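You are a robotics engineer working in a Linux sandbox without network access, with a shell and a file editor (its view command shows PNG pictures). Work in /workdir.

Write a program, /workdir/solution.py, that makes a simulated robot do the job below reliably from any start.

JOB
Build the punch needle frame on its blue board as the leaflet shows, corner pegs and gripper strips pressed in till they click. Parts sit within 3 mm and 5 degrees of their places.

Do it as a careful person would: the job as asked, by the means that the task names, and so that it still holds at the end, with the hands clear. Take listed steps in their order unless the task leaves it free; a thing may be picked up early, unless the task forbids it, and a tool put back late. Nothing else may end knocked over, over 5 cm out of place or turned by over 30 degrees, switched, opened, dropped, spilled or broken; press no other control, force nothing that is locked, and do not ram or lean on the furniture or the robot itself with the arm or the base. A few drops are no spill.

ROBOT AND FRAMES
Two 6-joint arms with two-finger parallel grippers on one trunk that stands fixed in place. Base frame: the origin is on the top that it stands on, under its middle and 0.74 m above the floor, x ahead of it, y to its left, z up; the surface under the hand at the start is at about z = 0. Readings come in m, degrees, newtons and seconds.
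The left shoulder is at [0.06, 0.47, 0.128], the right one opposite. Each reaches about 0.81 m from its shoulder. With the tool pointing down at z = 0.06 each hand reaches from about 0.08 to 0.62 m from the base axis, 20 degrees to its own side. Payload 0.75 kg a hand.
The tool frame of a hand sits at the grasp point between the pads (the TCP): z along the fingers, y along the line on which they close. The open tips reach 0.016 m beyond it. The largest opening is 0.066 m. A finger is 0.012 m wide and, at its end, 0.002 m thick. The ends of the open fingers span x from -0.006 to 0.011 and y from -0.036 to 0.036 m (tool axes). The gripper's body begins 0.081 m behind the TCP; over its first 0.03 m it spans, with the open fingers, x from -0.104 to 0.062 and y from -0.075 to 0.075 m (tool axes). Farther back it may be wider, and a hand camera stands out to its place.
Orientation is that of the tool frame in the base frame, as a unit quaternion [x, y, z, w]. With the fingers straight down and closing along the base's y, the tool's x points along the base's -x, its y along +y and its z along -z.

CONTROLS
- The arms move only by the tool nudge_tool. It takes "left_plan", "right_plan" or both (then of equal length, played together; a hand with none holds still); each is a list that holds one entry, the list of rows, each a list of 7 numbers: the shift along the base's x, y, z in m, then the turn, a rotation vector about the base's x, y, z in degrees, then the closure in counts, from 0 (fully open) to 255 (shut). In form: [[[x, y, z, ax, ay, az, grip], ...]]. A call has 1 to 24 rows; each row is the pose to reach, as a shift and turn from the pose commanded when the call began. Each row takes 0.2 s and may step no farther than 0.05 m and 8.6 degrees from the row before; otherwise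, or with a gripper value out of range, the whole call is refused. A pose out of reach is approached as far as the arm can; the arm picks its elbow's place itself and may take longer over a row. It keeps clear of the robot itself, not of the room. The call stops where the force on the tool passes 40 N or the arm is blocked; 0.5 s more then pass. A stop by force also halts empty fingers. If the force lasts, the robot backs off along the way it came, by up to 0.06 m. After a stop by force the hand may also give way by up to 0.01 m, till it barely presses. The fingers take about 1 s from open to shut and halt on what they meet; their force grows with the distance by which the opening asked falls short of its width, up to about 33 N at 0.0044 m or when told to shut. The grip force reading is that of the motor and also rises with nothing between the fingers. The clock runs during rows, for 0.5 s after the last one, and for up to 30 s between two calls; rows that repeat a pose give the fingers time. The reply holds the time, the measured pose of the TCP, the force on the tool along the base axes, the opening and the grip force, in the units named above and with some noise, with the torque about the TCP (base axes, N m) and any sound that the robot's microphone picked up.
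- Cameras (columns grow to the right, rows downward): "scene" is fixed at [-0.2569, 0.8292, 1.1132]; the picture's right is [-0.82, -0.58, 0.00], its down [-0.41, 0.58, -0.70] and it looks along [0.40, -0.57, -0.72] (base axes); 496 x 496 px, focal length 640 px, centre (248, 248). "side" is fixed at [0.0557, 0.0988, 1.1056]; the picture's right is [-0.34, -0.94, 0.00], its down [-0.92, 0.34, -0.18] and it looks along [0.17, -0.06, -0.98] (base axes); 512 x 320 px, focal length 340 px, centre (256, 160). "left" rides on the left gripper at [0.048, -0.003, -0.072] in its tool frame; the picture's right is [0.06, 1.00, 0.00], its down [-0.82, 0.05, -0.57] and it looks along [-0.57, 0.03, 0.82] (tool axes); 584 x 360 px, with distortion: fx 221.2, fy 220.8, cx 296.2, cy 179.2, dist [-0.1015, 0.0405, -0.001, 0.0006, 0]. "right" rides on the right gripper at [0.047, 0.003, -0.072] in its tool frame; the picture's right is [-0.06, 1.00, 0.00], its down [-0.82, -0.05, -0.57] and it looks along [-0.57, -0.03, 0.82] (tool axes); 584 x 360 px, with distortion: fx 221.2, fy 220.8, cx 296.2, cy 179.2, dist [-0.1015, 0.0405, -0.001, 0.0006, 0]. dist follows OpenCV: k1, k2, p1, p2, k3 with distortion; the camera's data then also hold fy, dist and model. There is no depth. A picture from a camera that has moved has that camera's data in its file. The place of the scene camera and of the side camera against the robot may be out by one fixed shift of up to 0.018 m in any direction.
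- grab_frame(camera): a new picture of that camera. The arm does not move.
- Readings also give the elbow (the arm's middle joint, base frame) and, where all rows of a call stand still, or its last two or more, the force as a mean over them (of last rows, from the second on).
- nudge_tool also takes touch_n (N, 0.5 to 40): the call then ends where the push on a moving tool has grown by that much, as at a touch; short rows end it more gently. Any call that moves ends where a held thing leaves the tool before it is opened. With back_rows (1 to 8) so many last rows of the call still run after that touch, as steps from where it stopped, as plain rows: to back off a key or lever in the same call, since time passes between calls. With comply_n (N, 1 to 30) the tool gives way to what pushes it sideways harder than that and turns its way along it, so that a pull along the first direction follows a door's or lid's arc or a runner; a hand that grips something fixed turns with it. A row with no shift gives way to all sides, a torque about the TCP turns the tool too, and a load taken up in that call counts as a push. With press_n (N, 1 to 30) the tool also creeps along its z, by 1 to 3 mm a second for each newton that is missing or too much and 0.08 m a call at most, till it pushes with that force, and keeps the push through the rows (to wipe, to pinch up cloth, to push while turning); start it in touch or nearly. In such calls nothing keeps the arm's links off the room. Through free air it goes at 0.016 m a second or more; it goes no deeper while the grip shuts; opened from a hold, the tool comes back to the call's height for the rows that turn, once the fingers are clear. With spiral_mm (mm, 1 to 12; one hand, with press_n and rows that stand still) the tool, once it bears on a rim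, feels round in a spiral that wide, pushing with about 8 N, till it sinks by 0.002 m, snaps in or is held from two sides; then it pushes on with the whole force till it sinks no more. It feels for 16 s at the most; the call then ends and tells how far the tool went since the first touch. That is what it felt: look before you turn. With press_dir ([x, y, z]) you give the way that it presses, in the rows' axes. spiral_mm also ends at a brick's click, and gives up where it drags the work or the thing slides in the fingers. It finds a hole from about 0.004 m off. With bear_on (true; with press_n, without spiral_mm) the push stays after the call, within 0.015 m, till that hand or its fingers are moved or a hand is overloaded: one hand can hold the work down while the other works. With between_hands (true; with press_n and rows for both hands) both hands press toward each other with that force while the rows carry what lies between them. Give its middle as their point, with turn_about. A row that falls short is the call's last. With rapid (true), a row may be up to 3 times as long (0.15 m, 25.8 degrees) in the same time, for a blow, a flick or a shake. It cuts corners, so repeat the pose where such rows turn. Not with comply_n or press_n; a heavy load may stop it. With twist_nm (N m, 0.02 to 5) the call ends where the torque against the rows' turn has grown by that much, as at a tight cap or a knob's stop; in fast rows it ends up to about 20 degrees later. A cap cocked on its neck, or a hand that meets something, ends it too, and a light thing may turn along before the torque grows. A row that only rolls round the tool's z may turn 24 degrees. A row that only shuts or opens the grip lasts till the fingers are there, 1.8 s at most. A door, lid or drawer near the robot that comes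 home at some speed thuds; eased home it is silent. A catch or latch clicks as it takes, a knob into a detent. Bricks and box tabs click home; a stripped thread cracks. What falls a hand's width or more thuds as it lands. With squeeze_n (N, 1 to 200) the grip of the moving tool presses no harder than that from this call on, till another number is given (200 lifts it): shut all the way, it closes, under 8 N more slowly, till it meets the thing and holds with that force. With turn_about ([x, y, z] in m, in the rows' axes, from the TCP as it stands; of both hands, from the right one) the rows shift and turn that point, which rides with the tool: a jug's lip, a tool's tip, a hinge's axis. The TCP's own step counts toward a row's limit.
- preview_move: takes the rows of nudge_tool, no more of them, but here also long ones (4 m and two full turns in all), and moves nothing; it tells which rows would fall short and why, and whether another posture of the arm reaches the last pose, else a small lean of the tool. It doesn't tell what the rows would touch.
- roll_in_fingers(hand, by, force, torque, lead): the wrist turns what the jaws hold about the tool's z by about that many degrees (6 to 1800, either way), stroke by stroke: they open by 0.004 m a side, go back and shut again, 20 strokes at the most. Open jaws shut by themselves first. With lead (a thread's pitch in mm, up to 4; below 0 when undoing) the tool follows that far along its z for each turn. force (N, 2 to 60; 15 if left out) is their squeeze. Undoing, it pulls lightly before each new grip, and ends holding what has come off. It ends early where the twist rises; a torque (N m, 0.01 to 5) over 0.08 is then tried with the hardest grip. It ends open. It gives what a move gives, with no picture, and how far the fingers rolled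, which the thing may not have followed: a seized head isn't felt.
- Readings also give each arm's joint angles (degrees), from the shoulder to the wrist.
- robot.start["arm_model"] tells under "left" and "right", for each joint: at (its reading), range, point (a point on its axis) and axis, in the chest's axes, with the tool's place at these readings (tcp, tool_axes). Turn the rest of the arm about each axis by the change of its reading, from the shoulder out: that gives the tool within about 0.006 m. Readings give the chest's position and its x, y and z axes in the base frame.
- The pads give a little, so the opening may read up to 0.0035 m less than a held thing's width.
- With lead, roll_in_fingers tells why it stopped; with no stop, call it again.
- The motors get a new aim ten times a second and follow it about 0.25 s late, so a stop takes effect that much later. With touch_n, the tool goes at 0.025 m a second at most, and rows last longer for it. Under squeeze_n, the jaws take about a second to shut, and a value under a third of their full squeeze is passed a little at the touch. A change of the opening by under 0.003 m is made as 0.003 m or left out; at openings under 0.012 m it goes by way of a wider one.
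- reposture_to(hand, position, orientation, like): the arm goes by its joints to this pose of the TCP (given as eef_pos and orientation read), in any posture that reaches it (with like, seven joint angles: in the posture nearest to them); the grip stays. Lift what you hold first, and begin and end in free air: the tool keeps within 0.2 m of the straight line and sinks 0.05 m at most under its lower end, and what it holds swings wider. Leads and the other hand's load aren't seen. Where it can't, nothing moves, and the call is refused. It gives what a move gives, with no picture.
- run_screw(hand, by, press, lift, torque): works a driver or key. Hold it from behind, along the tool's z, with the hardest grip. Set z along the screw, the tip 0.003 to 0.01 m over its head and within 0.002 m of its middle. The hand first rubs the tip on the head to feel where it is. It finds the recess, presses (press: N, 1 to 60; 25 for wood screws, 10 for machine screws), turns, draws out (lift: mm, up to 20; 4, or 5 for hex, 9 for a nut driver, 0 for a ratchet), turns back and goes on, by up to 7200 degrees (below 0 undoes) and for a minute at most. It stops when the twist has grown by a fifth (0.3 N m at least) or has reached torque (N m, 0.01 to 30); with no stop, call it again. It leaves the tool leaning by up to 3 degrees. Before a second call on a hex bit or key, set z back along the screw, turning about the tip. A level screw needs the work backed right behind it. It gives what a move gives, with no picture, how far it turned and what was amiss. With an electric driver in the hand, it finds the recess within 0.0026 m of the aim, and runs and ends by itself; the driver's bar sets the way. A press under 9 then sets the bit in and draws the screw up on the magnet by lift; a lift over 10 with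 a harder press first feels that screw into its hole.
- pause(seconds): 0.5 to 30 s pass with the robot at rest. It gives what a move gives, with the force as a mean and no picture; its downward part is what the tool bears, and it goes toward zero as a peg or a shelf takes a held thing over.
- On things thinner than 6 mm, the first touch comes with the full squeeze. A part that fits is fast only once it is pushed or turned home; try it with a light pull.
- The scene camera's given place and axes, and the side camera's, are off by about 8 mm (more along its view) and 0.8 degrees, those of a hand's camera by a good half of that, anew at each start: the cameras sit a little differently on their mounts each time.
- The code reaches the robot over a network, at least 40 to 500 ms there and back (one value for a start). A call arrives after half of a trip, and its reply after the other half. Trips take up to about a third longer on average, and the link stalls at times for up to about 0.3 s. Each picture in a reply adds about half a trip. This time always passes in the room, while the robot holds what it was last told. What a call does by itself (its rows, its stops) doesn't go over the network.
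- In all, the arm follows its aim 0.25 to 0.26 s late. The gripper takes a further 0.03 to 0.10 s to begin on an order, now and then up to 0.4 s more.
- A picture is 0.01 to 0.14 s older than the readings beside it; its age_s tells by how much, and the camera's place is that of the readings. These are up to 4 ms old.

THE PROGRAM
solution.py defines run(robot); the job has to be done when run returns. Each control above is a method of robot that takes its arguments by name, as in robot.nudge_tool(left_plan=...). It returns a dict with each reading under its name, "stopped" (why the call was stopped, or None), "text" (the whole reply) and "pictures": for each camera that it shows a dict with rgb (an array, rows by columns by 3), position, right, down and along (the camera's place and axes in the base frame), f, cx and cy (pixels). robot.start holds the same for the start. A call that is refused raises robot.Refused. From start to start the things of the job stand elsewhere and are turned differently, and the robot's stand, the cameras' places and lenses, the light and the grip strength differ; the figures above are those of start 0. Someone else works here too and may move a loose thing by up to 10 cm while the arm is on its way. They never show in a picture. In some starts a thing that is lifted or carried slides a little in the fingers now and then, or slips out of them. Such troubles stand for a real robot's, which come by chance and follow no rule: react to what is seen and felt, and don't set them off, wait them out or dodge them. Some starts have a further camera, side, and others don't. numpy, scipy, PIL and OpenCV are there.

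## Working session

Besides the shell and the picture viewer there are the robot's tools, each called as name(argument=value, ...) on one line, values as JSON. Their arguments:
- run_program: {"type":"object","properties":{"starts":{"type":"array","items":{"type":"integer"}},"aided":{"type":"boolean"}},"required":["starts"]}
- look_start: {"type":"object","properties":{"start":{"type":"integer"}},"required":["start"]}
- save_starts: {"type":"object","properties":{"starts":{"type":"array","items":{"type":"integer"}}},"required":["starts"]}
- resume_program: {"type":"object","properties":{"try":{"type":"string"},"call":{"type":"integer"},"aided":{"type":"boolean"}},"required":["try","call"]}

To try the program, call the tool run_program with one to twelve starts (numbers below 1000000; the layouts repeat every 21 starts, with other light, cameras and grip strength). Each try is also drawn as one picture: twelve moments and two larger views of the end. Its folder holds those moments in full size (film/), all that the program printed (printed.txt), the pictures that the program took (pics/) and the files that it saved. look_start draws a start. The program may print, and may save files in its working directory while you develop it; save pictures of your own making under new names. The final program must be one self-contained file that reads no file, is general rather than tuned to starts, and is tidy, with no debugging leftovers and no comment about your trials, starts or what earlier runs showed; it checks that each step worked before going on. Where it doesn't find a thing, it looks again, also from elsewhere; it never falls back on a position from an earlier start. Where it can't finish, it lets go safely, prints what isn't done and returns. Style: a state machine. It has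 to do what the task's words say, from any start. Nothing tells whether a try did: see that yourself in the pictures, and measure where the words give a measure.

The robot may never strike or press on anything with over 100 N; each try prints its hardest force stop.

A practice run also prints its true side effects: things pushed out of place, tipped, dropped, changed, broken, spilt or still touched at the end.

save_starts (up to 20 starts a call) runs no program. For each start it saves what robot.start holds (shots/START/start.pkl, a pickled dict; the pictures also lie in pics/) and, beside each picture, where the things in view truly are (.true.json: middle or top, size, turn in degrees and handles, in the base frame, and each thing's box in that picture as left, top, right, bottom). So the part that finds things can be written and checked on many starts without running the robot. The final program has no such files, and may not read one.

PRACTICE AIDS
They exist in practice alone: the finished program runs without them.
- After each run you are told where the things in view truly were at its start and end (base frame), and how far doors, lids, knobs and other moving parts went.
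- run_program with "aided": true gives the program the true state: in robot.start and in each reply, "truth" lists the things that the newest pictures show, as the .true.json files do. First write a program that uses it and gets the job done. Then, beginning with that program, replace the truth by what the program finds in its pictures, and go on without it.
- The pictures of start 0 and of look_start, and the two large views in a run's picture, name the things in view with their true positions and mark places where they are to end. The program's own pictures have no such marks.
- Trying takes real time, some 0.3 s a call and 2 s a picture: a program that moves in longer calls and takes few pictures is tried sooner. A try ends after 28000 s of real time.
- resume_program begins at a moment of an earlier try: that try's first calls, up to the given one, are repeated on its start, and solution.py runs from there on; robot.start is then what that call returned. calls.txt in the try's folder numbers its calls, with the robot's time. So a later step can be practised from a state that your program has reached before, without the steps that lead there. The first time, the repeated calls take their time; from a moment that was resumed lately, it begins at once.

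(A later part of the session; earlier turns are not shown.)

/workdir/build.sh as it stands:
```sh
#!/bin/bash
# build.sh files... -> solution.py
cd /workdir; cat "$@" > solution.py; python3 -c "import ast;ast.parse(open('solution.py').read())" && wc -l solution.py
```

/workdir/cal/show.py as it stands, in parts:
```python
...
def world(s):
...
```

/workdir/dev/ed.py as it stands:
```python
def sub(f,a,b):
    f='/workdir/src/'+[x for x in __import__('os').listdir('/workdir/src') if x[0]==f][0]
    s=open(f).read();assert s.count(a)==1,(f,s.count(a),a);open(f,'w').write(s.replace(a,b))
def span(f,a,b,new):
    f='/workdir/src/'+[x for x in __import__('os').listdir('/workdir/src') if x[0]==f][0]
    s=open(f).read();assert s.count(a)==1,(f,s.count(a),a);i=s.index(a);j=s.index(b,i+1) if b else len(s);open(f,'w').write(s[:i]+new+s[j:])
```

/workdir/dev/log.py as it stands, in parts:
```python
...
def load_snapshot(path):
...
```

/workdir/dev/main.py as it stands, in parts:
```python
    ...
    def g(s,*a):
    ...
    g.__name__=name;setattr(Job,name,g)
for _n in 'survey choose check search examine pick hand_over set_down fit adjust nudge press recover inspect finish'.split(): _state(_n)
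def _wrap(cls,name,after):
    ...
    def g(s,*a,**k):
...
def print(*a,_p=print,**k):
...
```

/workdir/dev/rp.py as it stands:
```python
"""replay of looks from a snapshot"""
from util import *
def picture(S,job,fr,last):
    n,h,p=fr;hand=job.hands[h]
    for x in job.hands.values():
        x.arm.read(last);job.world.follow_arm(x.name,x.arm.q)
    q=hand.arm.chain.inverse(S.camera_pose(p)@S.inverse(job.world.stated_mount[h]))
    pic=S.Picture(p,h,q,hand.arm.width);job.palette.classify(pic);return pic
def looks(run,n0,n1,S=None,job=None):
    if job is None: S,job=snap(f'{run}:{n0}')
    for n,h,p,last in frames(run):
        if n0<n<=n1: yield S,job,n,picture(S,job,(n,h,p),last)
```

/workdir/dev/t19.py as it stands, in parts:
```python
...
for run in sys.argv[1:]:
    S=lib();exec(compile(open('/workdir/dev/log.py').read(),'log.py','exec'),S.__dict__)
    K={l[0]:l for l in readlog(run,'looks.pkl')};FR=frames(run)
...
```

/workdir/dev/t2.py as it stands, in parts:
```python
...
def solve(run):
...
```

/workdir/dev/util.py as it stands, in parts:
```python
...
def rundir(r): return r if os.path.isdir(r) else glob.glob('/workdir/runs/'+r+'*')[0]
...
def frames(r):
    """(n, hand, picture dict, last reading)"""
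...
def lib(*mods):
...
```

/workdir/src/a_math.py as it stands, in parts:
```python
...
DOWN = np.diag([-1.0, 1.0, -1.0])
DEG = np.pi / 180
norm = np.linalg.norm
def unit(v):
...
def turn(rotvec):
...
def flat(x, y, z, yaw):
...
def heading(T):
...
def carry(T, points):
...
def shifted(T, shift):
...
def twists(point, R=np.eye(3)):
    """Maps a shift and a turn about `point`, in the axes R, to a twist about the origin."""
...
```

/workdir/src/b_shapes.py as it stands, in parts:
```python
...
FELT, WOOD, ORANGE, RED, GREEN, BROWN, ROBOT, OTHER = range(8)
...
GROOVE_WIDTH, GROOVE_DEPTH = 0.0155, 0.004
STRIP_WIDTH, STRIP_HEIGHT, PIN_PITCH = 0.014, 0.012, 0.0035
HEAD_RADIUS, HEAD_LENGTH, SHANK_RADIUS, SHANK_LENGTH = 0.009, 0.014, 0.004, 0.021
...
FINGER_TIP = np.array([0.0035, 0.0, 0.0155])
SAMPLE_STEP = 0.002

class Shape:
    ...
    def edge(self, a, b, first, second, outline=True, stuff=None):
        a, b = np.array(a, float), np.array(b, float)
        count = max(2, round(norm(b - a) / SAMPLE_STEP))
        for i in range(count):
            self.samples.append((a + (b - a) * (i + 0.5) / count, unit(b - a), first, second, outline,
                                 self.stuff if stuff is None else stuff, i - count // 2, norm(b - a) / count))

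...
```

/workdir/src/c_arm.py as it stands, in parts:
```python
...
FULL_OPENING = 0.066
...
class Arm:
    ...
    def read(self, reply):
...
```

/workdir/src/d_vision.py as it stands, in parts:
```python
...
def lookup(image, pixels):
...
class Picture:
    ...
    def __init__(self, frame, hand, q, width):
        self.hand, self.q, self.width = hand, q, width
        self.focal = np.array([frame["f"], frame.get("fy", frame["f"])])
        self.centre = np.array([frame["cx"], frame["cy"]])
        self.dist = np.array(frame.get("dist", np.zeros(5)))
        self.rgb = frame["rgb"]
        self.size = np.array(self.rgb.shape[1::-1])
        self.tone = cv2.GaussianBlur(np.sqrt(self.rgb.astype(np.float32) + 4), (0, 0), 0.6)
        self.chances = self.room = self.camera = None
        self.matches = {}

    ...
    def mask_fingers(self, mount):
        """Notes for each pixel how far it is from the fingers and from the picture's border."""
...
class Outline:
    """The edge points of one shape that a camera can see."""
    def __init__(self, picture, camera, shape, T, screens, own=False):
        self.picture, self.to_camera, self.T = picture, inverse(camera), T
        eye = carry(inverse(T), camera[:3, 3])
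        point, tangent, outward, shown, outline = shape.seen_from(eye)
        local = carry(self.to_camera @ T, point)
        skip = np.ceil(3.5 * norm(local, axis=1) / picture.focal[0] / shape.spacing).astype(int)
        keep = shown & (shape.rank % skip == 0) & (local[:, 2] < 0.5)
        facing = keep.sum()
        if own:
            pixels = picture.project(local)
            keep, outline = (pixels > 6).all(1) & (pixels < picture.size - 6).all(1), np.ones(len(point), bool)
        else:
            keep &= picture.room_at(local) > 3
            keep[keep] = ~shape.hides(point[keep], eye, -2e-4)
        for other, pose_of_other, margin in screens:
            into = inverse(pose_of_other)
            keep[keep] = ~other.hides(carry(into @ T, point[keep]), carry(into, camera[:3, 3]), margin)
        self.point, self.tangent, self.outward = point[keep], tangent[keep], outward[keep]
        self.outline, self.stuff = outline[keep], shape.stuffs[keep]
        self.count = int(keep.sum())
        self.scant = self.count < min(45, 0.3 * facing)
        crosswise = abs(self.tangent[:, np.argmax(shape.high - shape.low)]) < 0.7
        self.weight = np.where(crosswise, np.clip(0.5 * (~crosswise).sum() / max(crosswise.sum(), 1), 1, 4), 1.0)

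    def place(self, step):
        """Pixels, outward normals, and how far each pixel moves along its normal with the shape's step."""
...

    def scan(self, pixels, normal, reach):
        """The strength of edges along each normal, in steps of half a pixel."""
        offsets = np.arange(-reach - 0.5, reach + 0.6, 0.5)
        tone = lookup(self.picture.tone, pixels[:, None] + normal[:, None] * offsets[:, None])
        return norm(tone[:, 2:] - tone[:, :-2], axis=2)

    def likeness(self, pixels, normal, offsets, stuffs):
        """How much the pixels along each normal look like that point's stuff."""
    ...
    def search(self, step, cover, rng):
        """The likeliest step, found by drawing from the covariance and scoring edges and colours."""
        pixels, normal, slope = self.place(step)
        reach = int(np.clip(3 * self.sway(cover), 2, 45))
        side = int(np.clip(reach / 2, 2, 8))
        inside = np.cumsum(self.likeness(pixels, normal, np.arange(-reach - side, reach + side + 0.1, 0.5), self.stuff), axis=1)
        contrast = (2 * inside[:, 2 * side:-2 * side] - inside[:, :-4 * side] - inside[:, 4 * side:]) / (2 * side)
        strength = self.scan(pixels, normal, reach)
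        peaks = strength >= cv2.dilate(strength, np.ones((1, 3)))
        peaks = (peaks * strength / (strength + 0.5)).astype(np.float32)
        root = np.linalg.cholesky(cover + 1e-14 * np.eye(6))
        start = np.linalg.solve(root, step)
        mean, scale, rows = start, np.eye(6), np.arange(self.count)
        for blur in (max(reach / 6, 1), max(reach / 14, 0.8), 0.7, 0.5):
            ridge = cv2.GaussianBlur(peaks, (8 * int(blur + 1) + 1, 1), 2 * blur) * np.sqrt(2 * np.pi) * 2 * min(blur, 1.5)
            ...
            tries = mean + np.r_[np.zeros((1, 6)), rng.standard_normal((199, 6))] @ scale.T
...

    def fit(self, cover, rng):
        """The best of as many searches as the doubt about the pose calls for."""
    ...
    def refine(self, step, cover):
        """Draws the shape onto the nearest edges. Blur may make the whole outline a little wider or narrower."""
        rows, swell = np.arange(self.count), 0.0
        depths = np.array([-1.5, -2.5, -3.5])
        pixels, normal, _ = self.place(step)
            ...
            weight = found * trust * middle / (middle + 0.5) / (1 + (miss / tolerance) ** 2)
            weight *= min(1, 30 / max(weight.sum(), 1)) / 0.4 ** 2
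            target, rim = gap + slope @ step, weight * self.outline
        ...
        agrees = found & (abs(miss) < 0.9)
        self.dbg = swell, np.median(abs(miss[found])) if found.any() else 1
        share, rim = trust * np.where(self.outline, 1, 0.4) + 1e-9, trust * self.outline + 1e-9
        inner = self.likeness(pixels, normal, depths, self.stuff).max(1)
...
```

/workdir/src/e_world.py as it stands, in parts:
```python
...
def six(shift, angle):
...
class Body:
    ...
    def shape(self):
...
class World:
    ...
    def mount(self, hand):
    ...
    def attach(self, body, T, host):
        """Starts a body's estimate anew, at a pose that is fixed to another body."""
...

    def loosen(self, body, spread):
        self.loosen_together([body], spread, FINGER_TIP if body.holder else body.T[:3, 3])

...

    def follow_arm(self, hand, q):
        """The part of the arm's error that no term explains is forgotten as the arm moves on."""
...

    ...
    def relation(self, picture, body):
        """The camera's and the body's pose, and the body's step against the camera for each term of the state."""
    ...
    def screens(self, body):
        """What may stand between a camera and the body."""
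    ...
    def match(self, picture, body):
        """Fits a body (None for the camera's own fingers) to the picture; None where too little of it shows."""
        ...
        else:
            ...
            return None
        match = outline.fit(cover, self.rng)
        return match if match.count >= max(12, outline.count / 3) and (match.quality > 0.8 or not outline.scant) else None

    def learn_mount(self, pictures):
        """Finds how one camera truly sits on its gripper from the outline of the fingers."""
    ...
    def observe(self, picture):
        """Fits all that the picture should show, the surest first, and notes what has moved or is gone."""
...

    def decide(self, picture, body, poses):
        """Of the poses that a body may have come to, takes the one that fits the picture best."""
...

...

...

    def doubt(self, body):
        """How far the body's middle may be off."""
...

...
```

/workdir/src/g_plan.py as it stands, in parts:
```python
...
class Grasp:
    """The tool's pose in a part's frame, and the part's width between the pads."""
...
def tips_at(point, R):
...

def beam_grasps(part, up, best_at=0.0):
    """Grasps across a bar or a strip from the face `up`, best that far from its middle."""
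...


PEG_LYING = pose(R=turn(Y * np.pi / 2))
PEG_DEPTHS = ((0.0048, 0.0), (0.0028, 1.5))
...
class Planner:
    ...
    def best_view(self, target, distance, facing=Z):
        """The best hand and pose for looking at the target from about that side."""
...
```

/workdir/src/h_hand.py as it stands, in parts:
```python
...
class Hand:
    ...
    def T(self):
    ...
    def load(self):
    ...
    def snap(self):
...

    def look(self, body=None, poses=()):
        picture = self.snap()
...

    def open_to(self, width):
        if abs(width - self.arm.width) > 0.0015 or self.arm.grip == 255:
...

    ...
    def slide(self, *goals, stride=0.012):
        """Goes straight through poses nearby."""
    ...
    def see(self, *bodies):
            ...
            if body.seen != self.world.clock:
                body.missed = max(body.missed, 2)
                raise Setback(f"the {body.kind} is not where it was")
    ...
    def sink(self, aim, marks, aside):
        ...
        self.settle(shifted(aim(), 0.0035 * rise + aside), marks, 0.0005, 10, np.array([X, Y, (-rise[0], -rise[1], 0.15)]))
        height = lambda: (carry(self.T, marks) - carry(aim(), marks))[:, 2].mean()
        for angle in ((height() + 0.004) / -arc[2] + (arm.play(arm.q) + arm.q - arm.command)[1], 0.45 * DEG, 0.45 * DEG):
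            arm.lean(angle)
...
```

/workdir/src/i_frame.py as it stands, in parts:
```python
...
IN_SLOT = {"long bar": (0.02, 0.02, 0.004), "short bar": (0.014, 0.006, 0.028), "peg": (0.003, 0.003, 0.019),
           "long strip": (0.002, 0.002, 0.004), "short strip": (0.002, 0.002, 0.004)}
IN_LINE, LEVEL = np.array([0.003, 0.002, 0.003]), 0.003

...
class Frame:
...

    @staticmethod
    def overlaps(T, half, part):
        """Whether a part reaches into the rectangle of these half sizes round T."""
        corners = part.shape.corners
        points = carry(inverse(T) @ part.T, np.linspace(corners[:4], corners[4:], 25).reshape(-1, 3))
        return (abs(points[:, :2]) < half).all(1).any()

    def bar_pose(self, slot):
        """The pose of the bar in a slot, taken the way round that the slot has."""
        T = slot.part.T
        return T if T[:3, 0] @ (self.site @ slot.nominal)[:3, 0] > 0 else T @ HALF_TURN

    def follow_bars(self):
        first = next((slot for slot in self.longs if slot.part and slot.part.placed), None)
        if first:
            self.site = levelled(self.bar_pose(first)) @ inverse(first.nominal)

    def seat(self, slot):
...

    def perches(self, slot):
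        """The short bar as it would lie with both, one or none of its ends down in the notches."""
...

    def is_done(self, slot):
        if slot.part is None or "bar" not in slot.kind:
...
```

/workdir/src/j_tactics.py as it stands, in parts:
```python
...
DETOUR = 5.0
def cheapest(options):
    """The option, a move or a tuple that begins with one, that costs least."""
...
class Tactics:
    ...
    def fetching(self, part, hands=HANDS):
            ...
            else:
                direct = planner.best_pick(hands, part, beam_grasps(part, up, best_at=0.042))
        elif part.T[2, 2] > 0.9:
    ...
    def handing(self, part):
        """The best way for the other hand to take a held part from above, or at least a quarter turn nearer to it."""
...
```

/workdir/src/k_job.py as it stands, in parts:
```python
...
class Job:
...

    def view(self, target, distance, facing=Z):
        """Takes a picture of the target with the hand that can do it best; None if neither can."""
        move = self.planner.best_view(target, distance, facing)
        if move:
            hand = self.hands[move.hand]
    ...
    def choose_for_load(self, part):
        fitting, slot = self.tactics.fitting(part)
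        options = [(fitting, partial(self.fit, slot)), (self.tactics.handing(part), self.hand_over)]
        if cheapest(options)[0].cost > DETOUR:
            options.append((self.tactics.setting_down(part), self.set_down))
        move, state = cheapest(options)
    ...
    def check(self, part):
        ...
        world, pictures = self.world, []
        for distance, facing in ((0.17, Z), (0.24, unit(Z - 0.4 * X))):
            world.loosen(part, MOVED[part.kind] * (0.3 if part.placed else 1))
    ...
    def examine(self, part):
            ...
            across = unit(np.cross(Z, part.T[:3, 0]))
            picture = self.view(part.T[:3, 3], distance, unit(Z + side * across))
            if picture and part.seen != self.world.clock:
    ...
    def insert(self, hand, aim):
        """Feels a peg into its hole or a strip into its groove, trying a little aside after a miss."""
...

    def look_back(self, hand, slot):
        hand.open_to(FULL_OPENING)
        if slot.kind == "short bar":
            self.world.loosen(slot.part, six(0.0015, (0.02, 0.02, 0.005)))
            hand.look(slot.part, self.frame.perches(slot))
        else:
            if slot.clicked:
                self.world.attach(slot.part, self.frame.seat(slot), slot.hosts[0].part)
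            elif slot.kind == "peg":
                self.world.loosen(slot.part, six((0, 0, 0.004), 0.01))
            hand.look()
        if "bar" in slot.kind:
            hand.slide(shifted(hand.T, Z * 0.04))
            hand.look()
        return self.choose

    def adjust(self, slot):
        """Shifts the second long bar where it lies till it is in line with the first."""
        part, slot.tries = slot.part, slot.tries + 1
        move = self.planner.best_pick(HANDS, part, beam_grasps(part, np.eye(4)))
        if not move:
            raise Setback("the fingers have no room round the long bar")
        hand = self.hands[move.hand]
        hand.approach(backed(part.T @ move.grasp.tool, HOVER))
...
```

```bash
cd /workdir/dev && python3 - <<'EOF'
import sys;sys.path.insert(0,'/workdir/dev')
from ed import *
sub('d',"""        self.tone = cv2.GaussianBlur(np.sqrt(self.rgb.astype(np.float32) + 4), (0, 0), 0.6)
""","""        self.tone, self.light = (cv2.GaussianBlur((self.rgb.astype(np.float32) + 4) ** power, (0, 0), 0.6) for power in (0.5, 2.2))
""")
sub('d',"""    def scan(self, pixels, normal, reach):
        \"\"\"The strength of edges along each normal, in steps of half a pixel.\"\"\"
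        offsets = np.arange(-reach - 0.5, reach + 0.6, 0.5)
        tone = lookup(self.picture.tone, pixels[:, None] + normal[:, None] * offsets[:, None])
        return norm(tone[:, 2:] - tone[:, :-2], axis=2)
""","""    @staticmethod
    def scan(image, pixels, normal, reach):
        \"\"\"The strength of edges along each normal, in steps of half a pixel.\"\"\"
        offsets = np.arange(-reach - 0.5, reach + 0.6, 0.5)
        values = lookup(image, pixels[:, None] + normal[:, None] * offsets[:, None])
        return norm(values[:, 2:] - values[:, :-2], axis=2)

    def nearest_peaks(self, image, pixels, normal, reach):
        \"\"\"How far along each normal the likeliest edge lies, and how strong it is.\"\"\"
        strength, rows = self.scan(image, pixels, normal, reach), np.arange(self.count)
        offsets = np.arange(-reach, reach + 0.1, 0.5)[1:-1]
        left, middle, right = strength[:, :-2], strength[:, 1:-1], strength[:, 2:]
        merit = (middle >= left) * (middle > right) * middle * np.exp(-(offsets / reach) ** 2)
        k = merit.argmax(1)
        left, middle, right, found = left[rows, k], middle[rows, k], right[rows, k], merit[rows, k] > 0.2
        return found * (offsets[k] + 0.25 * (left - right) / np.minimum(left - 2 * middle + right, -1e-6)), found * middle
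""")
sub('d',"strength = self.scan(pixels, normal, reach)\n        peaks =","strength = self.scan(self.picture.tone, pixels, normal, reach)\n        peaks =")
span('d',"            strength = self.scan(pixels, normal, reach)\n            offsets","            weight *= min","""            gap, strength = self.nearest_peaks(self.picture.tone, pixels, normal, reach)
            gap += self.nearest_peaks(self.picture.light, pixels + normal * gap[:, None], normal, 1.0)[0]
            miss, found = gap - swell * self.outline, strength > 0
            weight = trust * strength / (strength + 0.5) / (1 + (miss / tolerance) ** 2)
""")
sub('d',"rows, swell = np.arange(self.count), 0.0\n        depths = np.array([-1.5, -2.5, -3.5])","swell, depths = 0.0, np.array([-1.5, -2.5, -3.5])")
EOF
export OMP_NUM_THREADS=1; time python3 t19.py 033_start106 033_start110 033_start108 033_start105
```

```text
board          n  99 edges 0.990 fill 0.94 p10 0.87 swell -0.009 sd 0.044 res 0.126
long bar       n 153 edges 0.976 fill 0.77 p10 0.53 swell -0.180 sd 0.114 res 0.170
long barh      n   9 edges 0.982 fill 0.91 p10 0.88 swell -0.138 sd 0.068 res 0.166
long strip     n  51 edges 0.958 fill 0.90 p10 0.74 swell -0.134 sd 0.264 res 0.209
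long striph    n   3 edges 0.967 fill 0.88 p10 0.84 swell -0.317 sd 0.091 res 0.141
peg            n  36 edges 0.916 fill 0.88 p10 0.82 swell -0.003 sd 0.085 res 0.203
pegh           n   9 edges 0.931 fill 0.88 p10 0.81 swell -0.034 sd 0.138 res 0.180
short bar      n 108 edges 0.938 fill 0.74 p10 0.48 swell -0.084 sd 0.122 res 0.216
short barh     n  48 edges 0.934 fill 0.43 p10 0.31 swell +0.000 sd 0.065 res 0.167
short strip    n  49 edges 0.893 fill 0.83 p10 0.66 swell -0.183 sd 0.305 res 0.238
short striph   n   5 edges 0.952 fill 0.94 p10 0.85 swell -0.096 sd 0.134 res 0.251
real	0m27.561s
user	0m27.084s
sys	0m0.456s
```

```bash
cd /workdir/dev && python3 - <<'EOF'
import json,glob
f=sorted(glob.glob('/workdir/shots/0/pics/*scene.true.json'))[0]
d=json.load(open(f))
for t in (d if isinstance(d,list) else d.get('things',d)): print({k:v for k,v in t.items() if k!='box'})
EOF
cat > t20.py <<'EOF'
"""calibrate dimensions from residuals"""
from rp import *
import collections,time
st=collections.defaultdict(list)
for run in sys.argv[1:]:
    S=lib();exec(compile(open('/workdir/dev/log.py').read(),'log.py','exec'),S.__dict__)
    FR=frames(run)
    sn=sorted(int(os.path.basename(f)[:-4]) for f in glob.glob(rundir(run)+'/snap/*.pkl'))[1:]
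    for n0 in sn:
        nxt=[f for f in FR if f[0]>n0][:1]
        if not nxt: continue
        job=S.load_snapshot(f'{rundir(run)}/snap/{n0}.pkl');n,h,p,last=nxt[0]
        pic=picture(S,job,(n,h,p),last);w=job.world;w.follow_arm(pic.hand,pic.q);pic.mask_fingers(w.mount(pic.hand))
        for b in w.parts:
            if b.T is None or b.holder or b.kind=='peg' or b.T[2,2]<.99: continue
            P=w.P;w.loosen(b,S.six((.001,.001,0),(0,0,.01)));C,T,H=w.relation(pic,b);cover=H@w.P@H.T+S.MODEL_ERROR;w.P=P
            o=S.Outline(pic,C,b.shape,T,w.screens(b))
            if o.count<30: continue
            m=o.fit(cover,w.rng)
            if m.edges<.85: continue
            px,nm,sl=o.place(m.step);g,s=o.nearest_peaks(pic.tone,px,nm,2);g+=o.nearest_peaks(pic.light,px+nm*g[:,None],nm,1.)[0]
            ok=m.agrees;pull=sl[:,:3]@T[:3,:3];hi=b.shape.high;pt=o.point
            D=np.c_[pull[:,0]*np.sign(pt[:,0])*(abs(pt[:,0])>hi[0]-1e-5)/2,pull[:,1]*np.sign(pt[:,1])*(abs(pt[:,1])>hi[1]-1e-5)/2,pull[:,2]*(pt[:,2]>hi[2]-1e-5),-(pull*o.outward).sum(1)*o.outline]*1e-3
            D=np.c_[D,o.outline][ok];y=(g+sl@m.step)[ok];J=sl[ok]
            Ci=np.linalg.inv(J@cover@J.T+np.eye(len(y))*.3**2*max(1,len(y)/30))
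            st[b.kind,b.placed].append((D.T@Ci@D,D.T@Ci@y))
for k,v in sorted(st.items()):
    A=sum(x[0] for x in v);y=sum(x[1] for x in v)
    for use in ([0,1,2],[0,1,2,3],[0,1,2,4],[3],[2,3]):
        a=A[np.ix_(use,use)]+1e-3*np.eye(len(use));x=np.linalg.solve(a,y[use]);print(k,len(v),dict(zip(np.array(['L','W','H','cham','px'])[use].tolist(),x.round(2).tolist())),np.sqrt(np.diag(np.linalg.inv(a))).round(2),'gain',round(x@y[use]))
EOF
export OMP_NUM_THREADS=1; time python3 t20.py 033_start106 033_start110 033_start108 033_start105
```

```text
{'name': 'long frame bar', 'centre': [0.199, 0.273, 0.02], 'size': [0.26, 0.03, 0.024], 'yaw': 66.0, 'tilt': 0, 'foot_top_z': [0.008, 0.032]}
{'name': 'short frame bar', 'centre': [0.307, 0.335, 0.02], 'size': [0.22, 0.03, 0.024], 'yaw': -90.0, 'tilt': 0, 'foot_top_z': [0.008, 0.032]}
{'name': 'short frame bar', 'centre': [0.424, 0.396, 0.02], 'size': [0.22, 0.03, 0.024], 'yaw': -98.0, 'tilt': 0, 'foot_top_z': [0.008, 0.032]}
{'name': 'long gripper strip', 'centre': [0.226, -0.211, 0.015], 'size': [0.15, 0.014, 0.014], 'yaw': 81.0, 'tilt': 0, 'foot_top_z': [0.008, 0.022]}
{'name': 'long gripper strip', 'centre': [0.275, -0.19, 0.015], 'size': [0.15, 0.014, 0.014], 'yaw': -90.0, 'tilt': 0, 'foot_top_z': [0.008, 0.022]}
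{'name': 'short gripper strip', 'centre': [0.333, -0.19, 0.015], 'size': [0.11, 0.014, 0.014], 'yaw': -90.0, 'tilt': 0, 'foot_top_z': [0.008, 0.022]}
{'name': 'short gripper strip', 'centre': [0.442, -0.288, 0.015], 'size': [0.11, 0.014, 0.014], 'yaw': 76.0, 'tilt': 0, 'foot_top_z': [0.008, 0.022]}
{'name': 'corner peg', 'centre': [0.156, -0.187, 0.009], 'size': [0.018, 0.018, 0.035], 'yaw': 137.0, 'tilt': 90, 'foot_top_z': [-0.001, 0.02]}
{'name': 'corner peg', 'centre': [0.275, -0.33, 0.028], 'size': [0.018, 0.018, 0.035], 'yaw': -90.0, 'tilt': 0, 'foot_top_z': [0.01, 0.045]}
{'name': 'corner peg', 'centre': [0.302, -0.293, 0.017], 'size': [0.018, 0.018, 0.035], 'yaw': 84.0, 'tilt': 90, 'foot_top_z': [0.008, 0.026]}
{'name': 'corner peg', 'centre': [0.347, -0.294, 0.017], 'size': [0.018, 0.018, 0.035], 'yaw': 165.0, 'tilt': 90, 'foot_top_z': [0.008, 0.026]}
{'name': 'long frame bar', 'centre': [0.422, 0.059, 0.02], 'size': [0.26, 0.03, 0.024], 'yaw': -78.0, 'tilt': 0, 'foot_top_z': [0.008, 0.032]}
{'name': 'frame kit board', 'centre': [0.317, 0.055, 0.016], 'size': [0.86, 0.29, 0.031], 'yaw': -90.0, 'tilt': 0, 'foot_top_z': [0.0, 0.031]}
{'name': 'cream napkin', 'centre': [0.327, -0.492, 0.022], 'corners': [[0.392, -0.402, 0.001], [0.25, -0.418, 0.003], [0.294, -0.611, 0.013], [0.402, -0.563, 0.006]], 'top_z': 0.069, 'own_corners': [[0.408, -0.422, 0.001], [0.369, -0.543, 0.001], [0.342, -0.607, 0.001], [0.297, -0.437, 0.045]], 'lies_open': 0.24}
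{'name': 'frame leaflet', 'centre': [0.592, 0.037, 0.133], 'size': [0.42, 0.193, 0.265], 'yaw': -92.0, 'tilt': 0, 'foot_top_z': [0.0, 0.265]}
('long bar', False) 13 {'L': 0.08, 'W': -0.08, 'H': -0.34} [0.29 0.04 0.06] gain 44
('long bar', False) 13 {'L': 0.15, 'W': -0.03, 'H': -0.32, 'cham': 0.03} [0.31 0.09 0.07 0.04] gain 45
('long bar', False) 13 {'L': 0.08, 'W': -0.09, 'H': -0.35, 'px': 0.0} [0.3  0.07 0.07 0.05] gain 44
('long bar', False) 13 {'cham': 0.08} [0.02] gain 24
('long bar', False) 13 {'H': -0.3, 'cham': 0.04} [0.07 0.02] gain 44
('long bar', True) 138 {'L': -0.27, 'W': -0.23, 'H': -0.34} [0.05 0.01 0.02] gain 973
('long bar', True) 138 {'L': 0.08, 'W': 0.02, 'H': -0.13, 'cham': 0.15} [0.05 0.02 0.02 0.01] gain 1306
('long bar', True) 138 {'L': 0.02, 'W': -0.01, 'H': -0.16, 'px': -0.25} [0.05 0.02 0.02 0.02] gain 1243
('long bar', True) 138 {'cham': 0.16} [0.] gain 1264
('long bar', True) 138 {'H': -0.14, 'cham': 0.14} [0.02 0.01] gain 1303
('long strip', False) 35 {'L': 0.45, 'W': -0.02, 'H': -0.89} [0.25 0.02 0.03] gain 878
('long strip', False) 35 {'L': 0.47, 'W': 0.01, 'H': -0.86, 'cham': 0.02} [0.26 0.08 0.1  0.04] gain 878
('long strip', False) 35 {'L': 0.5, 'W': 0.04, 'H': -0.83, 'px': -0.06} [0.25 0.04 0.05 0.04] gain 881
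('long strip', False) 35 {'cham': 0.15} [0.01] gain 475
('long strip', False) 35 {'H': -0.88, 'cham': 0.01} [0.04 0.01] gain 875
('long strip', True) 12 {'L': 1.04, 'W': 0.11, 'H': -0.24} [0.34 0.04 0.24] gain 15
('long strip', True) 12 {'L': 0.3, 'W': -0.6, 'H': -0.91, 'cham': -0.47} [0.37 0.14 0.27 0.09] gain 42
('long strip', True) 12 {'L': 0.55, 'W': -0.22, 'H': -0.46, 'px': 0.37} [0.35 0.07 0.25 0.07] gain 45
('long strip', True) 12 {'cham': -0.07} [0.02] gain 12
('long strip', True) 12 {'H': -0.11, 'cham': -0.07} [0.22 0.02] gain 13
('short bar', False) 36 {'L': -0.26, 'W': 0.08, 'H': -0.63} [0.11 0.03 0.03] gain 422
('short bar', False) 36 {'L': -0.17, 'W': 0.16, 'H': -0.55, 'cham': 0.05} [0.12 0.04 0.04 0.02] gain 429
('short bar', False) 36 {'L': -0.13, 'W': 0.18, 'H': -0.54, 'px': -0.12} [0.12 0.04 0.04 0.03] gain 435
('short bar', False) 36 {'cham': 0.12} [0.01] gain 197
('short bar', False) 36 {'H': -0.6, 'cham': -0.0} [0.04 0.01] gain 404
('short bar', True) 56 {'L': -0.07, 'W': 0.05, 'H': -0.35} [0.1  0.03 0.04] gain 94
('short bar', True) 56 {'L': -0.19, 'W': -0.06, 'H': -0.43, 'cham': -0.06} [0.12 0.05 0.05 0.02] gain 100
('short bar', True) 56 {'L': -0.16, 'W': -0.03, 'H': -0.43, 'px': 0.08} [0.11 0.04 0.05 0.03] gain 100
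('short bar', True) 56 {'cham': 0.04} [0.01] gain 17
('short bar', True) 56 {'H': -0.41, 'cham': -0.03} [0.05 0.01] gain 97
('short strip', False) 31 {'L': 0.01, 'W': -0.42, 'H': -0.33} [0.17 0.03 0.03] gain 547
('short strip', False) 31 {'L': 0.64, 'W': 0.44, 'H': 0.56, 'cham': 0.47} [0.19 0.12 0.12 0.06] gain 605
('short strip', False) 31 {'L': -0.16, 'W': -0.59, 'H': -0.52, 'px': 0.17} [0.17 0.05 0.06 0.04] gain 565
('short strip', False) 31 {'cham': 0.21} [0.01] gain 579
('short strip', False) 31 {'H': 0.14, 'cham': 0.24} [0.05 0.01] gain 587
('short strip', True) 6 {'L': 0.9, 'W': -0.03, 'H': -0.68} [0.39 0.06 0.46] gain 15
('short strip', True) 6 {'L': 0.6, 'W': -0.24, 'H': -0.82, 'cham': -0.12} [0.47 0.2  0.47 0.11] gain 16
('short strip', True) 6 {'L': 1.14, 'W': 0.12, 'H': -0.56, 'px': -0.18} [0.44 0.13 0.47 0.14] gain 16
('short strip', True) 6 {'cham': 0.05} [0.02] gain 5
('short strip', True) 6 {'H': 0.16, 'cham': 0.06} [0.36 0.03] gain 5
real	0m40.918s
user	0m39.585s
sys	0m0.786s
```

```bash
cd /workdir/dev && python3 - <<'EOF'
import sys;sys.path.insert(0,'/workdir/dev')
from ed import *
sub('b',"STRIP_WIDTH, STRIP_HEIGHT, PIN_PITCH = 0.014, 0.012, 0.0035","STRIP_WIDTH, STRIP_HEIGHT, PIN_PITCH = 0.014, 0.0115, 0.0035")
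sub('b',"SAMPLE_STEP = 0.002","SAMPLE_STEP, BEVEL = 0.002, 0.00013")
sub('b',"""        a, b = np.array(a, float), np.array(b, float)
""","""        a, b = np.array([a, b]) - BEVEL * outline * (first + second)
""")
EOF
export OMP_NUM_THREADS=1; time python3 t19.py 033_start106 033_start110 033_start108 033_start105
```

```text
board          n  99 edges 0.991 fill 0.94 p10 0.88 swell +0.006 sd 0.032 res 0.124
long bar       n 153 edges 0.978 fill 0.77 p10 0.53 swell -0.042 sd 0.091 res 0.163
long barh      n   9 edges 0.981 fill 0.91 p10 0.87 swell +0.010 sd 0.063 res 0.158
long strip     n  54 edges 0.970 fill 0.91 p10 0.79 swell +0.080 sd 0.205 res 0.197
long striph    n   3 edges 0.954 fill 0.89 p10 0.85 swell -0.055 sd 0.063 res 0.141
peg            n  36 edges 0.914 fill 0.88 p10 0.82 swell -0.004 sd 0.085 res 0.200
pegh           n   9 edges 0.931 fill 0.88 p10 0.81 swell -0.031 sd 0.136 res 0.182
short bar      n 107 edges 0.940 fill 0.74 p10 0.49 swell +0.034 sd 0.119 res 0.217
short barh     n  48 edges 0.934 fill 0.43 p10 0.30 swell +0.079 sd 0.083 res 0.175
short strip    n  49 edges 0.902 fill 0.86 p10 0.71 swell +0.004 sd 0.256 res 0.237
short striph   n   5 edges 0.932 fill 0.95 p10 0.86 swell +0.060 sd 0.176 res 0.188
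real	0m54.408s
user	0m52.015s
sys	0m1.011s
```

```bash
cd /workdir/dev && python3 - <<'EOF'
import sys;sys.path.insert(0,'/workdir/dev')
from ed import *
sub('d',"        self.dbg = swell, np.median(abs(miss[found])) if found.any() else 1\n","")
sub('d',"""        self.weight = np.where(crosswise,""","""        self.among_pins = crosswise & self.outline & np.isin(self.stuff, (RED, GREEN))
        self.weight = np.where(crosswise,""")
sub('d',"""            miss, found = gap - swell * self.outline, strength > 0
""","""            strength *= ~self.among_pins | (self.likeness(pixels, normal, -depths, self.stuff).min(1) < 0.6)
            miss, found = gap - swell * self.outline, strength > 0
""")
sub('e',"""        match = outline.fit(cover, self.rng)
""","""        match = outline.fit(cover, self.rng)
        if body and (body.holder or match.edges > 0.85 and match.count >= 40):
            match.fill = 1.0
""")
span('e',"    def decide(self, picture, body, poses):","    def doubt(","")
span('e',"    def loosen(self, body, spread):","    def follow_arm",'''    def loosen(self, body, spread, axes=np.eye(3)):
        self.loosen_together([body], spread, FINGER_TIP if body.holder else body.T[:3, 3], axes)

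    def loosen_together(self, bodies, spread, pivot, axes=np.eye(3)):
        """Allows that the bodies have shifted, and turned about the pivot, as one."""
        J = np.zeros((len(self.P), 6))
        for body in bodies:
            J[body.slot] = twists(pivot - body.T[:3, 3], axes) * spread
        self.P = self.P + J @ J.T

''')
span('h',"    def look(self, body=None, poses=()):","    def open_to",'''    def look(self):
        picture = self.snap()
        self.world.observe(picture)
        return picture

''')
sub('h',"body.missed = max(body.missed, 2)","body.missed += 2")
sub('h',"""        height = lambda: (carry(self.T, marks) - carry(aim(), marks))[:, 2].mean()
""","""        heights = lambda: (carry(self.T, marks()) - carry(aim(), marks()))[:, 2]
""") if 0 else None
span('i',"    def perches(self, slot):","    def is_done","")
span('g',"def beam_grasps(","PEG_LYING =",'''def beam_grasps(part, up, at_end=False):
    """Grasps across a bar or a strip from the face `up`. A short strip is best held with both its ends in view."""
    length, width, height = abs(up[:3, :3].T @ part.shape.high)
    depth, fuss = (0.015, 40) if "bar" in part.kind else (0.005, 70)
    best = np.array((0.042, -0.042) if at_end else 0.012 * (part.kind == "short strip"))
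    return [Grasp(up @ flat(0, 0, 0, flip) @ tips_at((-offset, 0, height - depth), turn(Y * pitch * DEG) @ DOWN), 2 * width,
                  abs(offset - best).min() * fuss + abs(pitch) / 20)
            for offset in np.array([-60, -42, -24, -12, 0, 12, 24, 42, 60]) / 1000 if abs(offset) < length - 0.012
            for flip in (0, np.pi) for pitch in (0, 15, -15, 30, -30)]


''')
sub('j',"beam_grasps(part, up, best_at=0.042)","beam_grasps(part, up, at_end=True)")
sub('k',"""        fitting, slot = self.tactics.fitting(part)
        options = [(fitting, partial(self.fit, slot)), (self.tactics.handing(part), self.hand_over)]
        if cheapest(options)[0].cost > DETOUR:
""","""        \"\"\"A held part goes to its slot or to the other hand; it is set down where neither will do or it can't be made out.\"\"\"
        fitting, slot = self.tactics.fitting(part)
        options = [(fitting, partial(self.fit, slot)), (self.tactics.handing(part), self.hand_over)] if part.missed < 4 else []
        if not options or cheapest(options)[0].cost > DETOUR:
""")
sub('k',"""    def view(self, target, distance, facing=Z):
        \"\"\"Takes a picture of the target with the hand that can do it best; None if neither can.\"\"\"
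        move = self.planner.best_view(target, distance, facing)
""","""    def view(self, target, distance, *facings):
        \"\"\"Takes a picture of the target, from above or from one of these sides, with the hand that can do it best.\"\"\"
        move = cheapest(self.planner.best_view(target, distance, unit(facing)) for facing in facings or [Z])
""")
sub('k',"(0.24, unit(Z - 0.4 * X))","(0.24, Z - 0.4 * X)")
sub('k',"distance, unit(Z + side * across))","distance, Z + side * across)")
span('k',"    def look_back(self, hand, slot):","    def adjust(",'''    def look_back(self, hand, slot):
        hand.open_to(FULL_OPENING)
        if slot.clicked:
            self.world.attach(slot.part, self.frame.seat(slot), slot.hosts[0].part)
        elif slot.hosts:
            self.world.loosen(slot.part, UNSEATED[slot.kind], slot.part.T[:3, :3])
        hand.look()
        if slot.kind == "long bar":
            hand.slide(shifted(hand.T, Z * 0.04))
            hand.look()
        return self.choose if slot.clicked or slot.kind in ("long bar", "peg") else partial(self.gauge, slot)

    def gauge(self, slot):
        """Looks at a short bar or a strip from its side, which shows how far down its ends are."""
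        part, seat = slot.part, self.frame.seat(slot)
        part.T = flat(*part.T[:2, 3], seat[2, 3] + UNSEATED[slot.kind][2], heading(part.T))
        self.world.loosen(part, UNSEATED[slot.kind], part.T[:3, :3])
        self.view(seat[:3, 3], 0.15, Z + 0.9 * seat[:3, 1], Z - 0.9 * seat[:3, 1])
        if part.seen != self.world.clock:
            part.missed += 2
        return self.choose

''')
sub('i','''IN_LINE, LEVEL''','''UNSEATED = {"short bar": six((0.004, 0.0003, 0.005), (0.01, 0.05, 0)), "peg": six((0, 0, 0.004), 0.01),
            "long strip": six((0.002, 0.0002, 0.002), (0.03, 0.02, 0)), "short strip": six((0.002, 0.0002, 0.002), (0.03, 0.025, 0))}
IN_LINE, LEVEL''')
sub('i','''"long strip": (0.002, 0.002, 0.004), "short strip": (0.002, 0.002, 0.004)}''','''"long strip": (0.002, 0.002, 0.0027), "short strip": (0.002, 0.002, 0.0027)}''')
EOF
sed -i "s/'survey choose check search examine pick hand_over set_down fit adjust nudge press recover inspect finish'/'survey choose check search examine pick hand_over set_down fit gauge adjust nudge press recover inspect finish'/" log.py main.py; grep -n "gauge" main.py | cut -c1-60; cd ..; ./build.sh src/*.py dev/log.py dev/main.py
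```

```text
21:for _n in 'survey choose check search examine pick hand_o
2498 solution.py
```

run_program(starts=[105,108,110,112], aided=true)

```text
start 105: the program ran to its end; ended at 2690 s after 1901 calls; force stops 0; side effects: none; picture: runs/034_start105/film.png
truly, at the start (base frame, m): long frame bar middle [0.199, 0.273, 0.02], turned 66.0 degrees; short frame bar middle [0.307, 0.335, 0.02], turned -90.0 degrees; short frame bar middle [0.424, 0.396, 0.02], turned -98.0 degrees; long gripper strip middle [0.226, -0.211, 0.015], turned 81.0 degrees; long gripper strip middle [0.275, -0.19, 0.015], turned -90.0 degrees; short gripper strip middle [0.333, -0.19, 0.015], turned -90.0 degrees; short gripper strip middle [0.442, -0.288, 0.015], turned 76.0 degrees; corner peg middle [0.156, -0.187, 0.009], turned 137.0 degrees; corner peg middle [0.275, -0.33, 0.028], turned -90.0 degrees; corner peg middle [0.302, -0.293, 0.017], turned 84.0 degrees; corner peg middle [0.347, -0.294, 0.017], turned 165.0 degrees; long frame bar middle [0.422, 0.059, 0.02], turned -78.0 degrees; frame kit board middle [0.317, 0.055, 0.016], turned -90.0 degrees; frame leaflet middle [0.592, 0.037, 0.133], turned -92.0 degrees; cream napkin middle [0.327, -0.492, 0.022], its own corners [[0.408, -0.422, 0.001], [0.369, -0.543, 0.001], [0.342, -0.607, 0.001], [0.297, -0.437, 0.045]], 24% lying open
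truly, at the end (base frame, m): long frame bar middle [0.226, 0.123, 0.02], turned -86.0 degrees; short frame bar middle [0.298, 0.23, 0.02], turned 5.0 degrees; short frame bar middle [0.313, 0.03, 0.02], turned 5.0 degrees; long gripper strip middle [0.226, 0.123, 0.035], turned -86.0 degrees; long gripper strip middle [0.385, 0.137, 0.035], turned -86.0 degrees; short gripper strip middle [0.313, 0.03, 0.035], turned -175.0 degrees; short gripper strip middle [0.298, 0.23, 0.035], turned -175.0 degrees; corner peg middle [0.219, 0.222, 0.031], turned -174.0 degrees; corner peg middle [0.393, 0.037, 0.03], turned -60.0 degrees; corner peg middle [0.234, 0.023, 0.031], turned -151.0 degrees; corner peg middle [0.378, 0.237, 0.03], turned 79.0 degrees; long frame bar middle [0.385, 0.137, 0.02], turned -86.0 degrees; cream napkin middle [0.327, -0.492, 0.022], its own corners [[0.408, -0.422, 0.001], [0.369, -0.543, 0.001], [0.342, -0.607, 0.001], [0.297, -0.437, 0.045]], 24% lying open; yellow t-shirt middle [0.286, 0.63, 0.032], its own corners (two of the hem, then the upper outer ends) [[0.29, 0.551, 0.001], [0.282, 0.623, 0.001], [0.384, 0.679, 0.001], [0.209, 0.575, 0.001]], the middle of its top edge [0.308, 0.714, 0.005], 20% lying open; frame kit board middle [0.318, 0.054, 0.016], turned -90.0 degrees
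The frame is built.

start 108: the program ran to its end; ended at 1824 s after 1192 calls; force stops 0; side effects: none; picture: runs/034_start108/film.png
truly, at the start (base frame, m): long frame bar middle [0.217, 0.239, 0.02], turned -91.0 degrees; short frame bar middle [0.307, 0.285, 0.02], turned -90.0 degrees; short frame bar middle [0.38, 0.312, 0.02], turned -78.0 degrees; long gripper strip middle [0.171, -0.265, 0.015], turned -10.0 degrees; long gripper strip middle [0.275, -0.24, 0.015], turned -90.0 degrees; short gripper strip middle [0.325, -0.3, 0.015], turned 96.0 degrees; short gripper strip middle [0.372, -0.24, 0.015], turned -89.0 degrees; corner peg middle [0.248, -0.345, 0.017], turned 143.0 degrees; corner peg middle [0.181, -0.343, 0.017], turned 93.0 degrees; corner peg middle [0.37, -0.34, 0.017], turned 142.0 degrees; corner peg middle [0.413, -0.333, 0.017], turned 71.0 degrees; long frame bar middle [0.361, 0.038, 0.02], turned -115.0 degrees; frame kit board middle [0.317, 0.005, 0.016], turned -90.0 degrees; frame leaflet middle [0.603, -0.047, 0.133], turned -95.0 degrees; cream napkin middle [0.327, -0.542, 0.022], its own corners [[0.408, -0.472, 0.001], [0.369, -0.593, 0.001], [0.342, -0.657, 0.001], [0.297, -0.487, 0.045]], 24% lying open
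truly, at the end (base frame, m): long frame bar middle [0.213, 0.173, 0.02], turned -90.0 degrees; short frame bar middle [0.293, 0.273, 0.02], turned 0.0 degrees; short frame bar middle [0.293, 0.073, 0.02], turned 0.0 degrees; long gripper strip middle [0.213, 0.173, 0.035], turned -90.0 degrees; long gripper strip middle [0.373, 0.173, 0.035], turned -90.0 degrees; short gripper strip middle [0.293, 0.273, 0.035], turned 180.0 degrees; short gripper strip middle [0.293, 0.073, 0.035], turned 180.0 degrees; corner peg middle [0.213, 0.073, 0.029], turned 60.0 degrees; corner peg middle [0.213, 0.273, 0.029], turned 178.0 degrees; corner peg middle [0.373, 0.273, 0.029], turned 60.0 degrees; corner peg middle [0.373, 0.073, 0.029], turned -29.0 degrees; long frame bar middle [0.373, 0.173, 0.02], turned -90.0 degrees; cream napkin middle [0.327, -0.542, 0.022], its own corners [[0.408, -0.472, 0.001], [0.369, -0.593, 0.001], [0.342, -0.657, 0.001], [0.297, -0.487, 0.045]], 24% lying open; yellow t-shirt middle [0.286, 0.58, 0.032], its own corners (two of the hem, then the upper outer ends) [[0.29, 0.501, 0.001], [0.282, 0.573, 0.001], [0.384, 0.629, 0.001], [0.209, 0.525, 0.001]], the middle of its top edge [0.308, 0.664, 0.005], 20% lying open; frame kit board middle [0.317, 0.005, 0.016], turned -90.0 degrees
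The frame is built.

start 110: the program ran to its end; ended at 1377 s after 850 calls; force stops 0; side effects: none; picture: runs/034_start110/film.png
truly, at the start (base frame, m): long frame bar middle [0.125, 0.29, 0.018], turned -1.0 degrees; short frame bar middle [0.307, 0.335, 0.02], turned -90.0 degrees; short frame bar middle [0.382, 0.335, 0.02], turned -90.0 degrees; long gripper strip middle [0.165, -0.277, 0.014], turned -175.0 degrees; long gripper strip middle [0.275, -0.19, 0.015], turned -90.0 degrees; short gripper strip middle [0.281, -0.032, 0.015], turned -163.0 degrees; short gripper strip middle [0.434, -0.283, 0.015], turned 159.0 degrees; corner peg middle [0.154, -0.328, 0.009], turned -67.0 degrees; corner peg middle [0.213, -0.207, 0.017], turned 149.0 degrees; corner peg middle [0.332, -0.282, 0.017], turned -165.0 degrees; corner peg middle [0.38, -0.235, 0.017], turned -118.0 degrees; long frame bar middle [0.308, 0.125, 0.02], turned -165.0 degrees; frame kit board middle [0.317, 0.055, 0.016], turned -90.0 degrees; frame leaflet middle [0.605, 0.019, 0.133], turned -84.0 degrees; cream napkin middle [0.327, -0.492, 0.022], its own corners [[0.408, -0.422, 0.001], [0.369, -0.543, 0.001], [0.342, -0.607, 0.001], [0.297, -0.437, 0.045]], 24% lying open
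truly, at the end (base frame, m): long frame bar middle [0.217, 0.171, 0.02], turned 91.0 degrees; short frame bar middle [0.296, 0.273, 0.02], turned 1.0 degrees; short frame bar middle [0.298, 0.073, 0.02], turned 1.0 degrees; long gripper strip middle [0.165, -0.277, 0.014], turned -175.0 degrees; long gripper strip middle [0.275, -0.19, 0.015], turned -90.0 degrees; short gripper strip middle [0.281, -0.032, 0.015], turned -163.0 degrees; short gripper strip middle [0.434, -0.283, 0.015], turned 159.0 degrees; corner peg middle [0.378, 0.075, 0.029], turned -1.0 degrees; corner peg middle [0.119, 0.0, 0.009], turned 95.0 degrees; corner peg middle [0.218, 0.071, 0.029], turned -148.0 degrees; corner peg middle [0.376, 0.275, 0.029], turned 27.0 degrees; long frame bar middle [0.377, 0.175, 0.02], turned -89.0 degrees; cream napkin middle [0.327, -0.492, 0.022], its own corners [[0.408, -0.422, 0.001], [0.369, -0.543, 0.001], [0.342, -0.607, 0.001], [0.297, -0.437, 0.045]], 24% lying open; yellow t-shirt middle [0.286, 0.63, 0.032], its own corners (two of the hem, then the upper outer ends) [[0.29, 0.551, 0.001], [0.282, 0.623, 0.001], [0.384, 0.679, 0.001], [0.209, 0.575, 0.001]], the middle of its top edge [0.308, 0.714, 0.005], 20% lying open; frame kit board middle [0.317, 0.055, 0.016], turned -90.0 degrees
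Not done: peg, long strip, long strip, short strip, short strip.

start 112: the program ran to its end; ended at 1821 s after 1205 calls; force stops 0; side effects: none; picture: runs/034_start112/film.png
truly, at the start (base frame, m): long frame bar middle [0.214, 0.342, 0.02], turned 89.0 degrees; short frame bar middle [0.307, 0.385, 0.02], turned -90.0 degrees; short frame bar middle [0.407, 0.427, 0.02], turned 111.0 degrees; long gripper strip middle [0.236, -0.13, 0.015], turned -60.0 degrees; long gripper strip middle [0.051, -0.272, 0.007], turned -113.0 degrees; short gripper strip middle [0.321, -0.128, 0.015], turned -103.0 degrees; short gripper strip middle [0.403, -0.117, 0.015], turned 113.0 degrees; corner peg middle [0.192, -0.246, 0.017], turned -117.0 degrees; corner peg middle [0.235, -0.313, 0.017], turned -33.0 degrees; corner peg middle [0.392, -0.246, 0.017], turned 61.0 degrees; corner peg middle [0.435, -0.329, 0.011], turned -135.0 degrees; long frame bar middle [0.312, 0.098, 0.02], turned 32.0 degrees; frame kit board middle [0.317, 0.105, 0.016], turned -90.0 degrees; frame leaflet middle [0.596, 0.08, 0.133], turned -90.0 degrees; cream napkin middle [0.327, -0.442, 0.022], its own corners [[0.408, -0.372, 0.001], [0.369, -0.493, 0.001], [0.342, -0.557, 0.001], [0.297, -0.387, 0.045]], 24% lying open
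truly, at the end (base frame, m): long frame bar middle [0.214, 0.125, 0.02], turned -90.0 degrees; short frame bar middle [0.295, 0.027, 0.02], turned 1.0 degrees; short frame bar middle [0.294, 0.226, 0.02], turned -179.0 degrees; long gripper strip middle [0.374, 0.128, 0.035], turned 90.0 degrees; long gripper strip middle [0.214, 0.125, 0.035], turned 90.0 degrees; short gripper strip middle [0.294, 0.226, 0.035], turned 1.0 degrees; short gripper strip middle [0.295, 0.027, 0.035], turned 1.0 degrees; corner peg middle [0.214, 0.225, 0.029], turned -179.0 degrees; corner peg middle [0.374, 0.228, 0.03], turned 65.0 degrees; corner peg middle [0.215, 0.025, 0.03], turned -119.0 degrees; corner peg middle [0.375, 0.028, 0.029], turned -1.0 degrees; long frame bar middle [0.374, 0.128, 0.02], turned 90.0 degrees; cream napkin middle [0.327, -0.442, 0.022], its own corners [[0.408, -0.372, 0.001], [0.369, -0.493, 0.001], [0.342, -0.557, 0.001], [0.297, -0.387, 0.045]], 24% lying open; yellow t-shirt middle [0.286, 0.68, 0.032], its own corners (two of the hem, then the upper outer ends) [[0.29, 0.601, 0.001], [0.282, 0.673, 0.001], [0.384, 0.729, 0.001], [0.209, 0.625, 0.001]], the middle of its top edge [0.308, 0.764, 0.005], 20% lying open; frame kit board middle [0.317, 0.105, 0.016], turned -90.0 degrees
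The frame is built.
```

```bash
cd /workdir; python3 dev/s.py 034
```

```text
034_start105 L0 |50:2L F |107:1L F |154:3L F nudges3 nudges3 |248:4L F nudges2 |323:12R H F + |399:9R H F + |483:10R H F x x x x + |620:11R S |646:11R H F x + |749:5R S |772:5L F x x x x x x x x 
     <925 the long strip didn't find its way in> F x x x x x x x x 
     <1060 the long strip didn't find its way in> F x x x x x x x x 
     <1210 the long strip didn't find its way in> F x x x x x x x x 
     <1352 the long strip didn't find its way in> F x x x x x x x x 
     <1516 the long strip didn't find its way in> S |1531:5L F - presss8 + |1598:6R S |1627:6L F - presss9 + |1706:7R F - presss11 + |1782:8R S |1806:8L F x - presss10 + END 1901 cpu80
034_start108 L3 |50:1L F |98:3L 
     <113 the short bar slipped out of the left hand> searchp3 |123:3L S |152:2L F 
     <172 the long bar slipped out of the left hand> searchp2 |181:2L F |230:3L F nudges3 |301:4L F nudges2 |375:12R 
     <380 the peg is not where it was> checkp12 |388:10R H F + |467:12R H F + |544:11R H S 
     <603 the peg is not where it was> checkp11 |614:11R 
     <624 the peg is not where it was> checkp11 |631:9R H F + |706:11R H F + |792:6R S |819:6L F - presss9 + |893:5R S |922:5L F - presss8 + |1001:7R F - presss11 + |1077:8R S |1105:8L F - presss10 + END 1192 cpu65
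034_start110 L5 |50:2L S |80:1L F |132:3L S |158:2L F |207:3L F nudges3 |276:4L F nudges2 |344:9R H S 
     <397 the peg is not where it was> checkp9 |402:11R H F + |472:10R H F + |545:12R H S 
     <601 the peg is not where it was> checkp12 |610:9R 
     <616 the peg is not where it was> checkp9 |625:9R H F x + checkp12 |710:12R 
     <717 the peg is not where it was> checkp12 |725:12R 
     <731 the peg is not where it was> checkp12 |739:12R 
     <745 the peg is not where it was> checkp12 |753:12R 
     <759 the peg is not where it was> checkp12 |767:12R 
     <773 the peg is not where it was> checkp12 |781:12R 
     <787 the peg is not where it was> checkp12 |795:12R 
     <801 the peg is not where it was> checkp12 |809:12R 
     <827 the fingers missed the peg> |831:12R 
     <835 the peg is not where it was> checkp12 |842:12R 
     <848 the peg is not where it was> END 850 cpu58
034_start112 L7 |50:1L F |103:2L F |157:3L F 
     <201 the short bar didn't go between the walls of the notches> F 
     <228 the short bar didn't go between the walls of the notches> F nudges2 |286:4L F 
     <327 the short bar didn't go between the walls of the notches> F nudges3 |384:12R H F x + |466:9R H F + |538:10R H F + |610:11R H F + |691:6R S |717:6L F - presss9 + |793:5R F - |849:5L S |878:5L F x x x - presss8 + |997:7R F - presss11 + |1077:8R S |1101:8L F x - presss10 + END 1205 cpu60
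```

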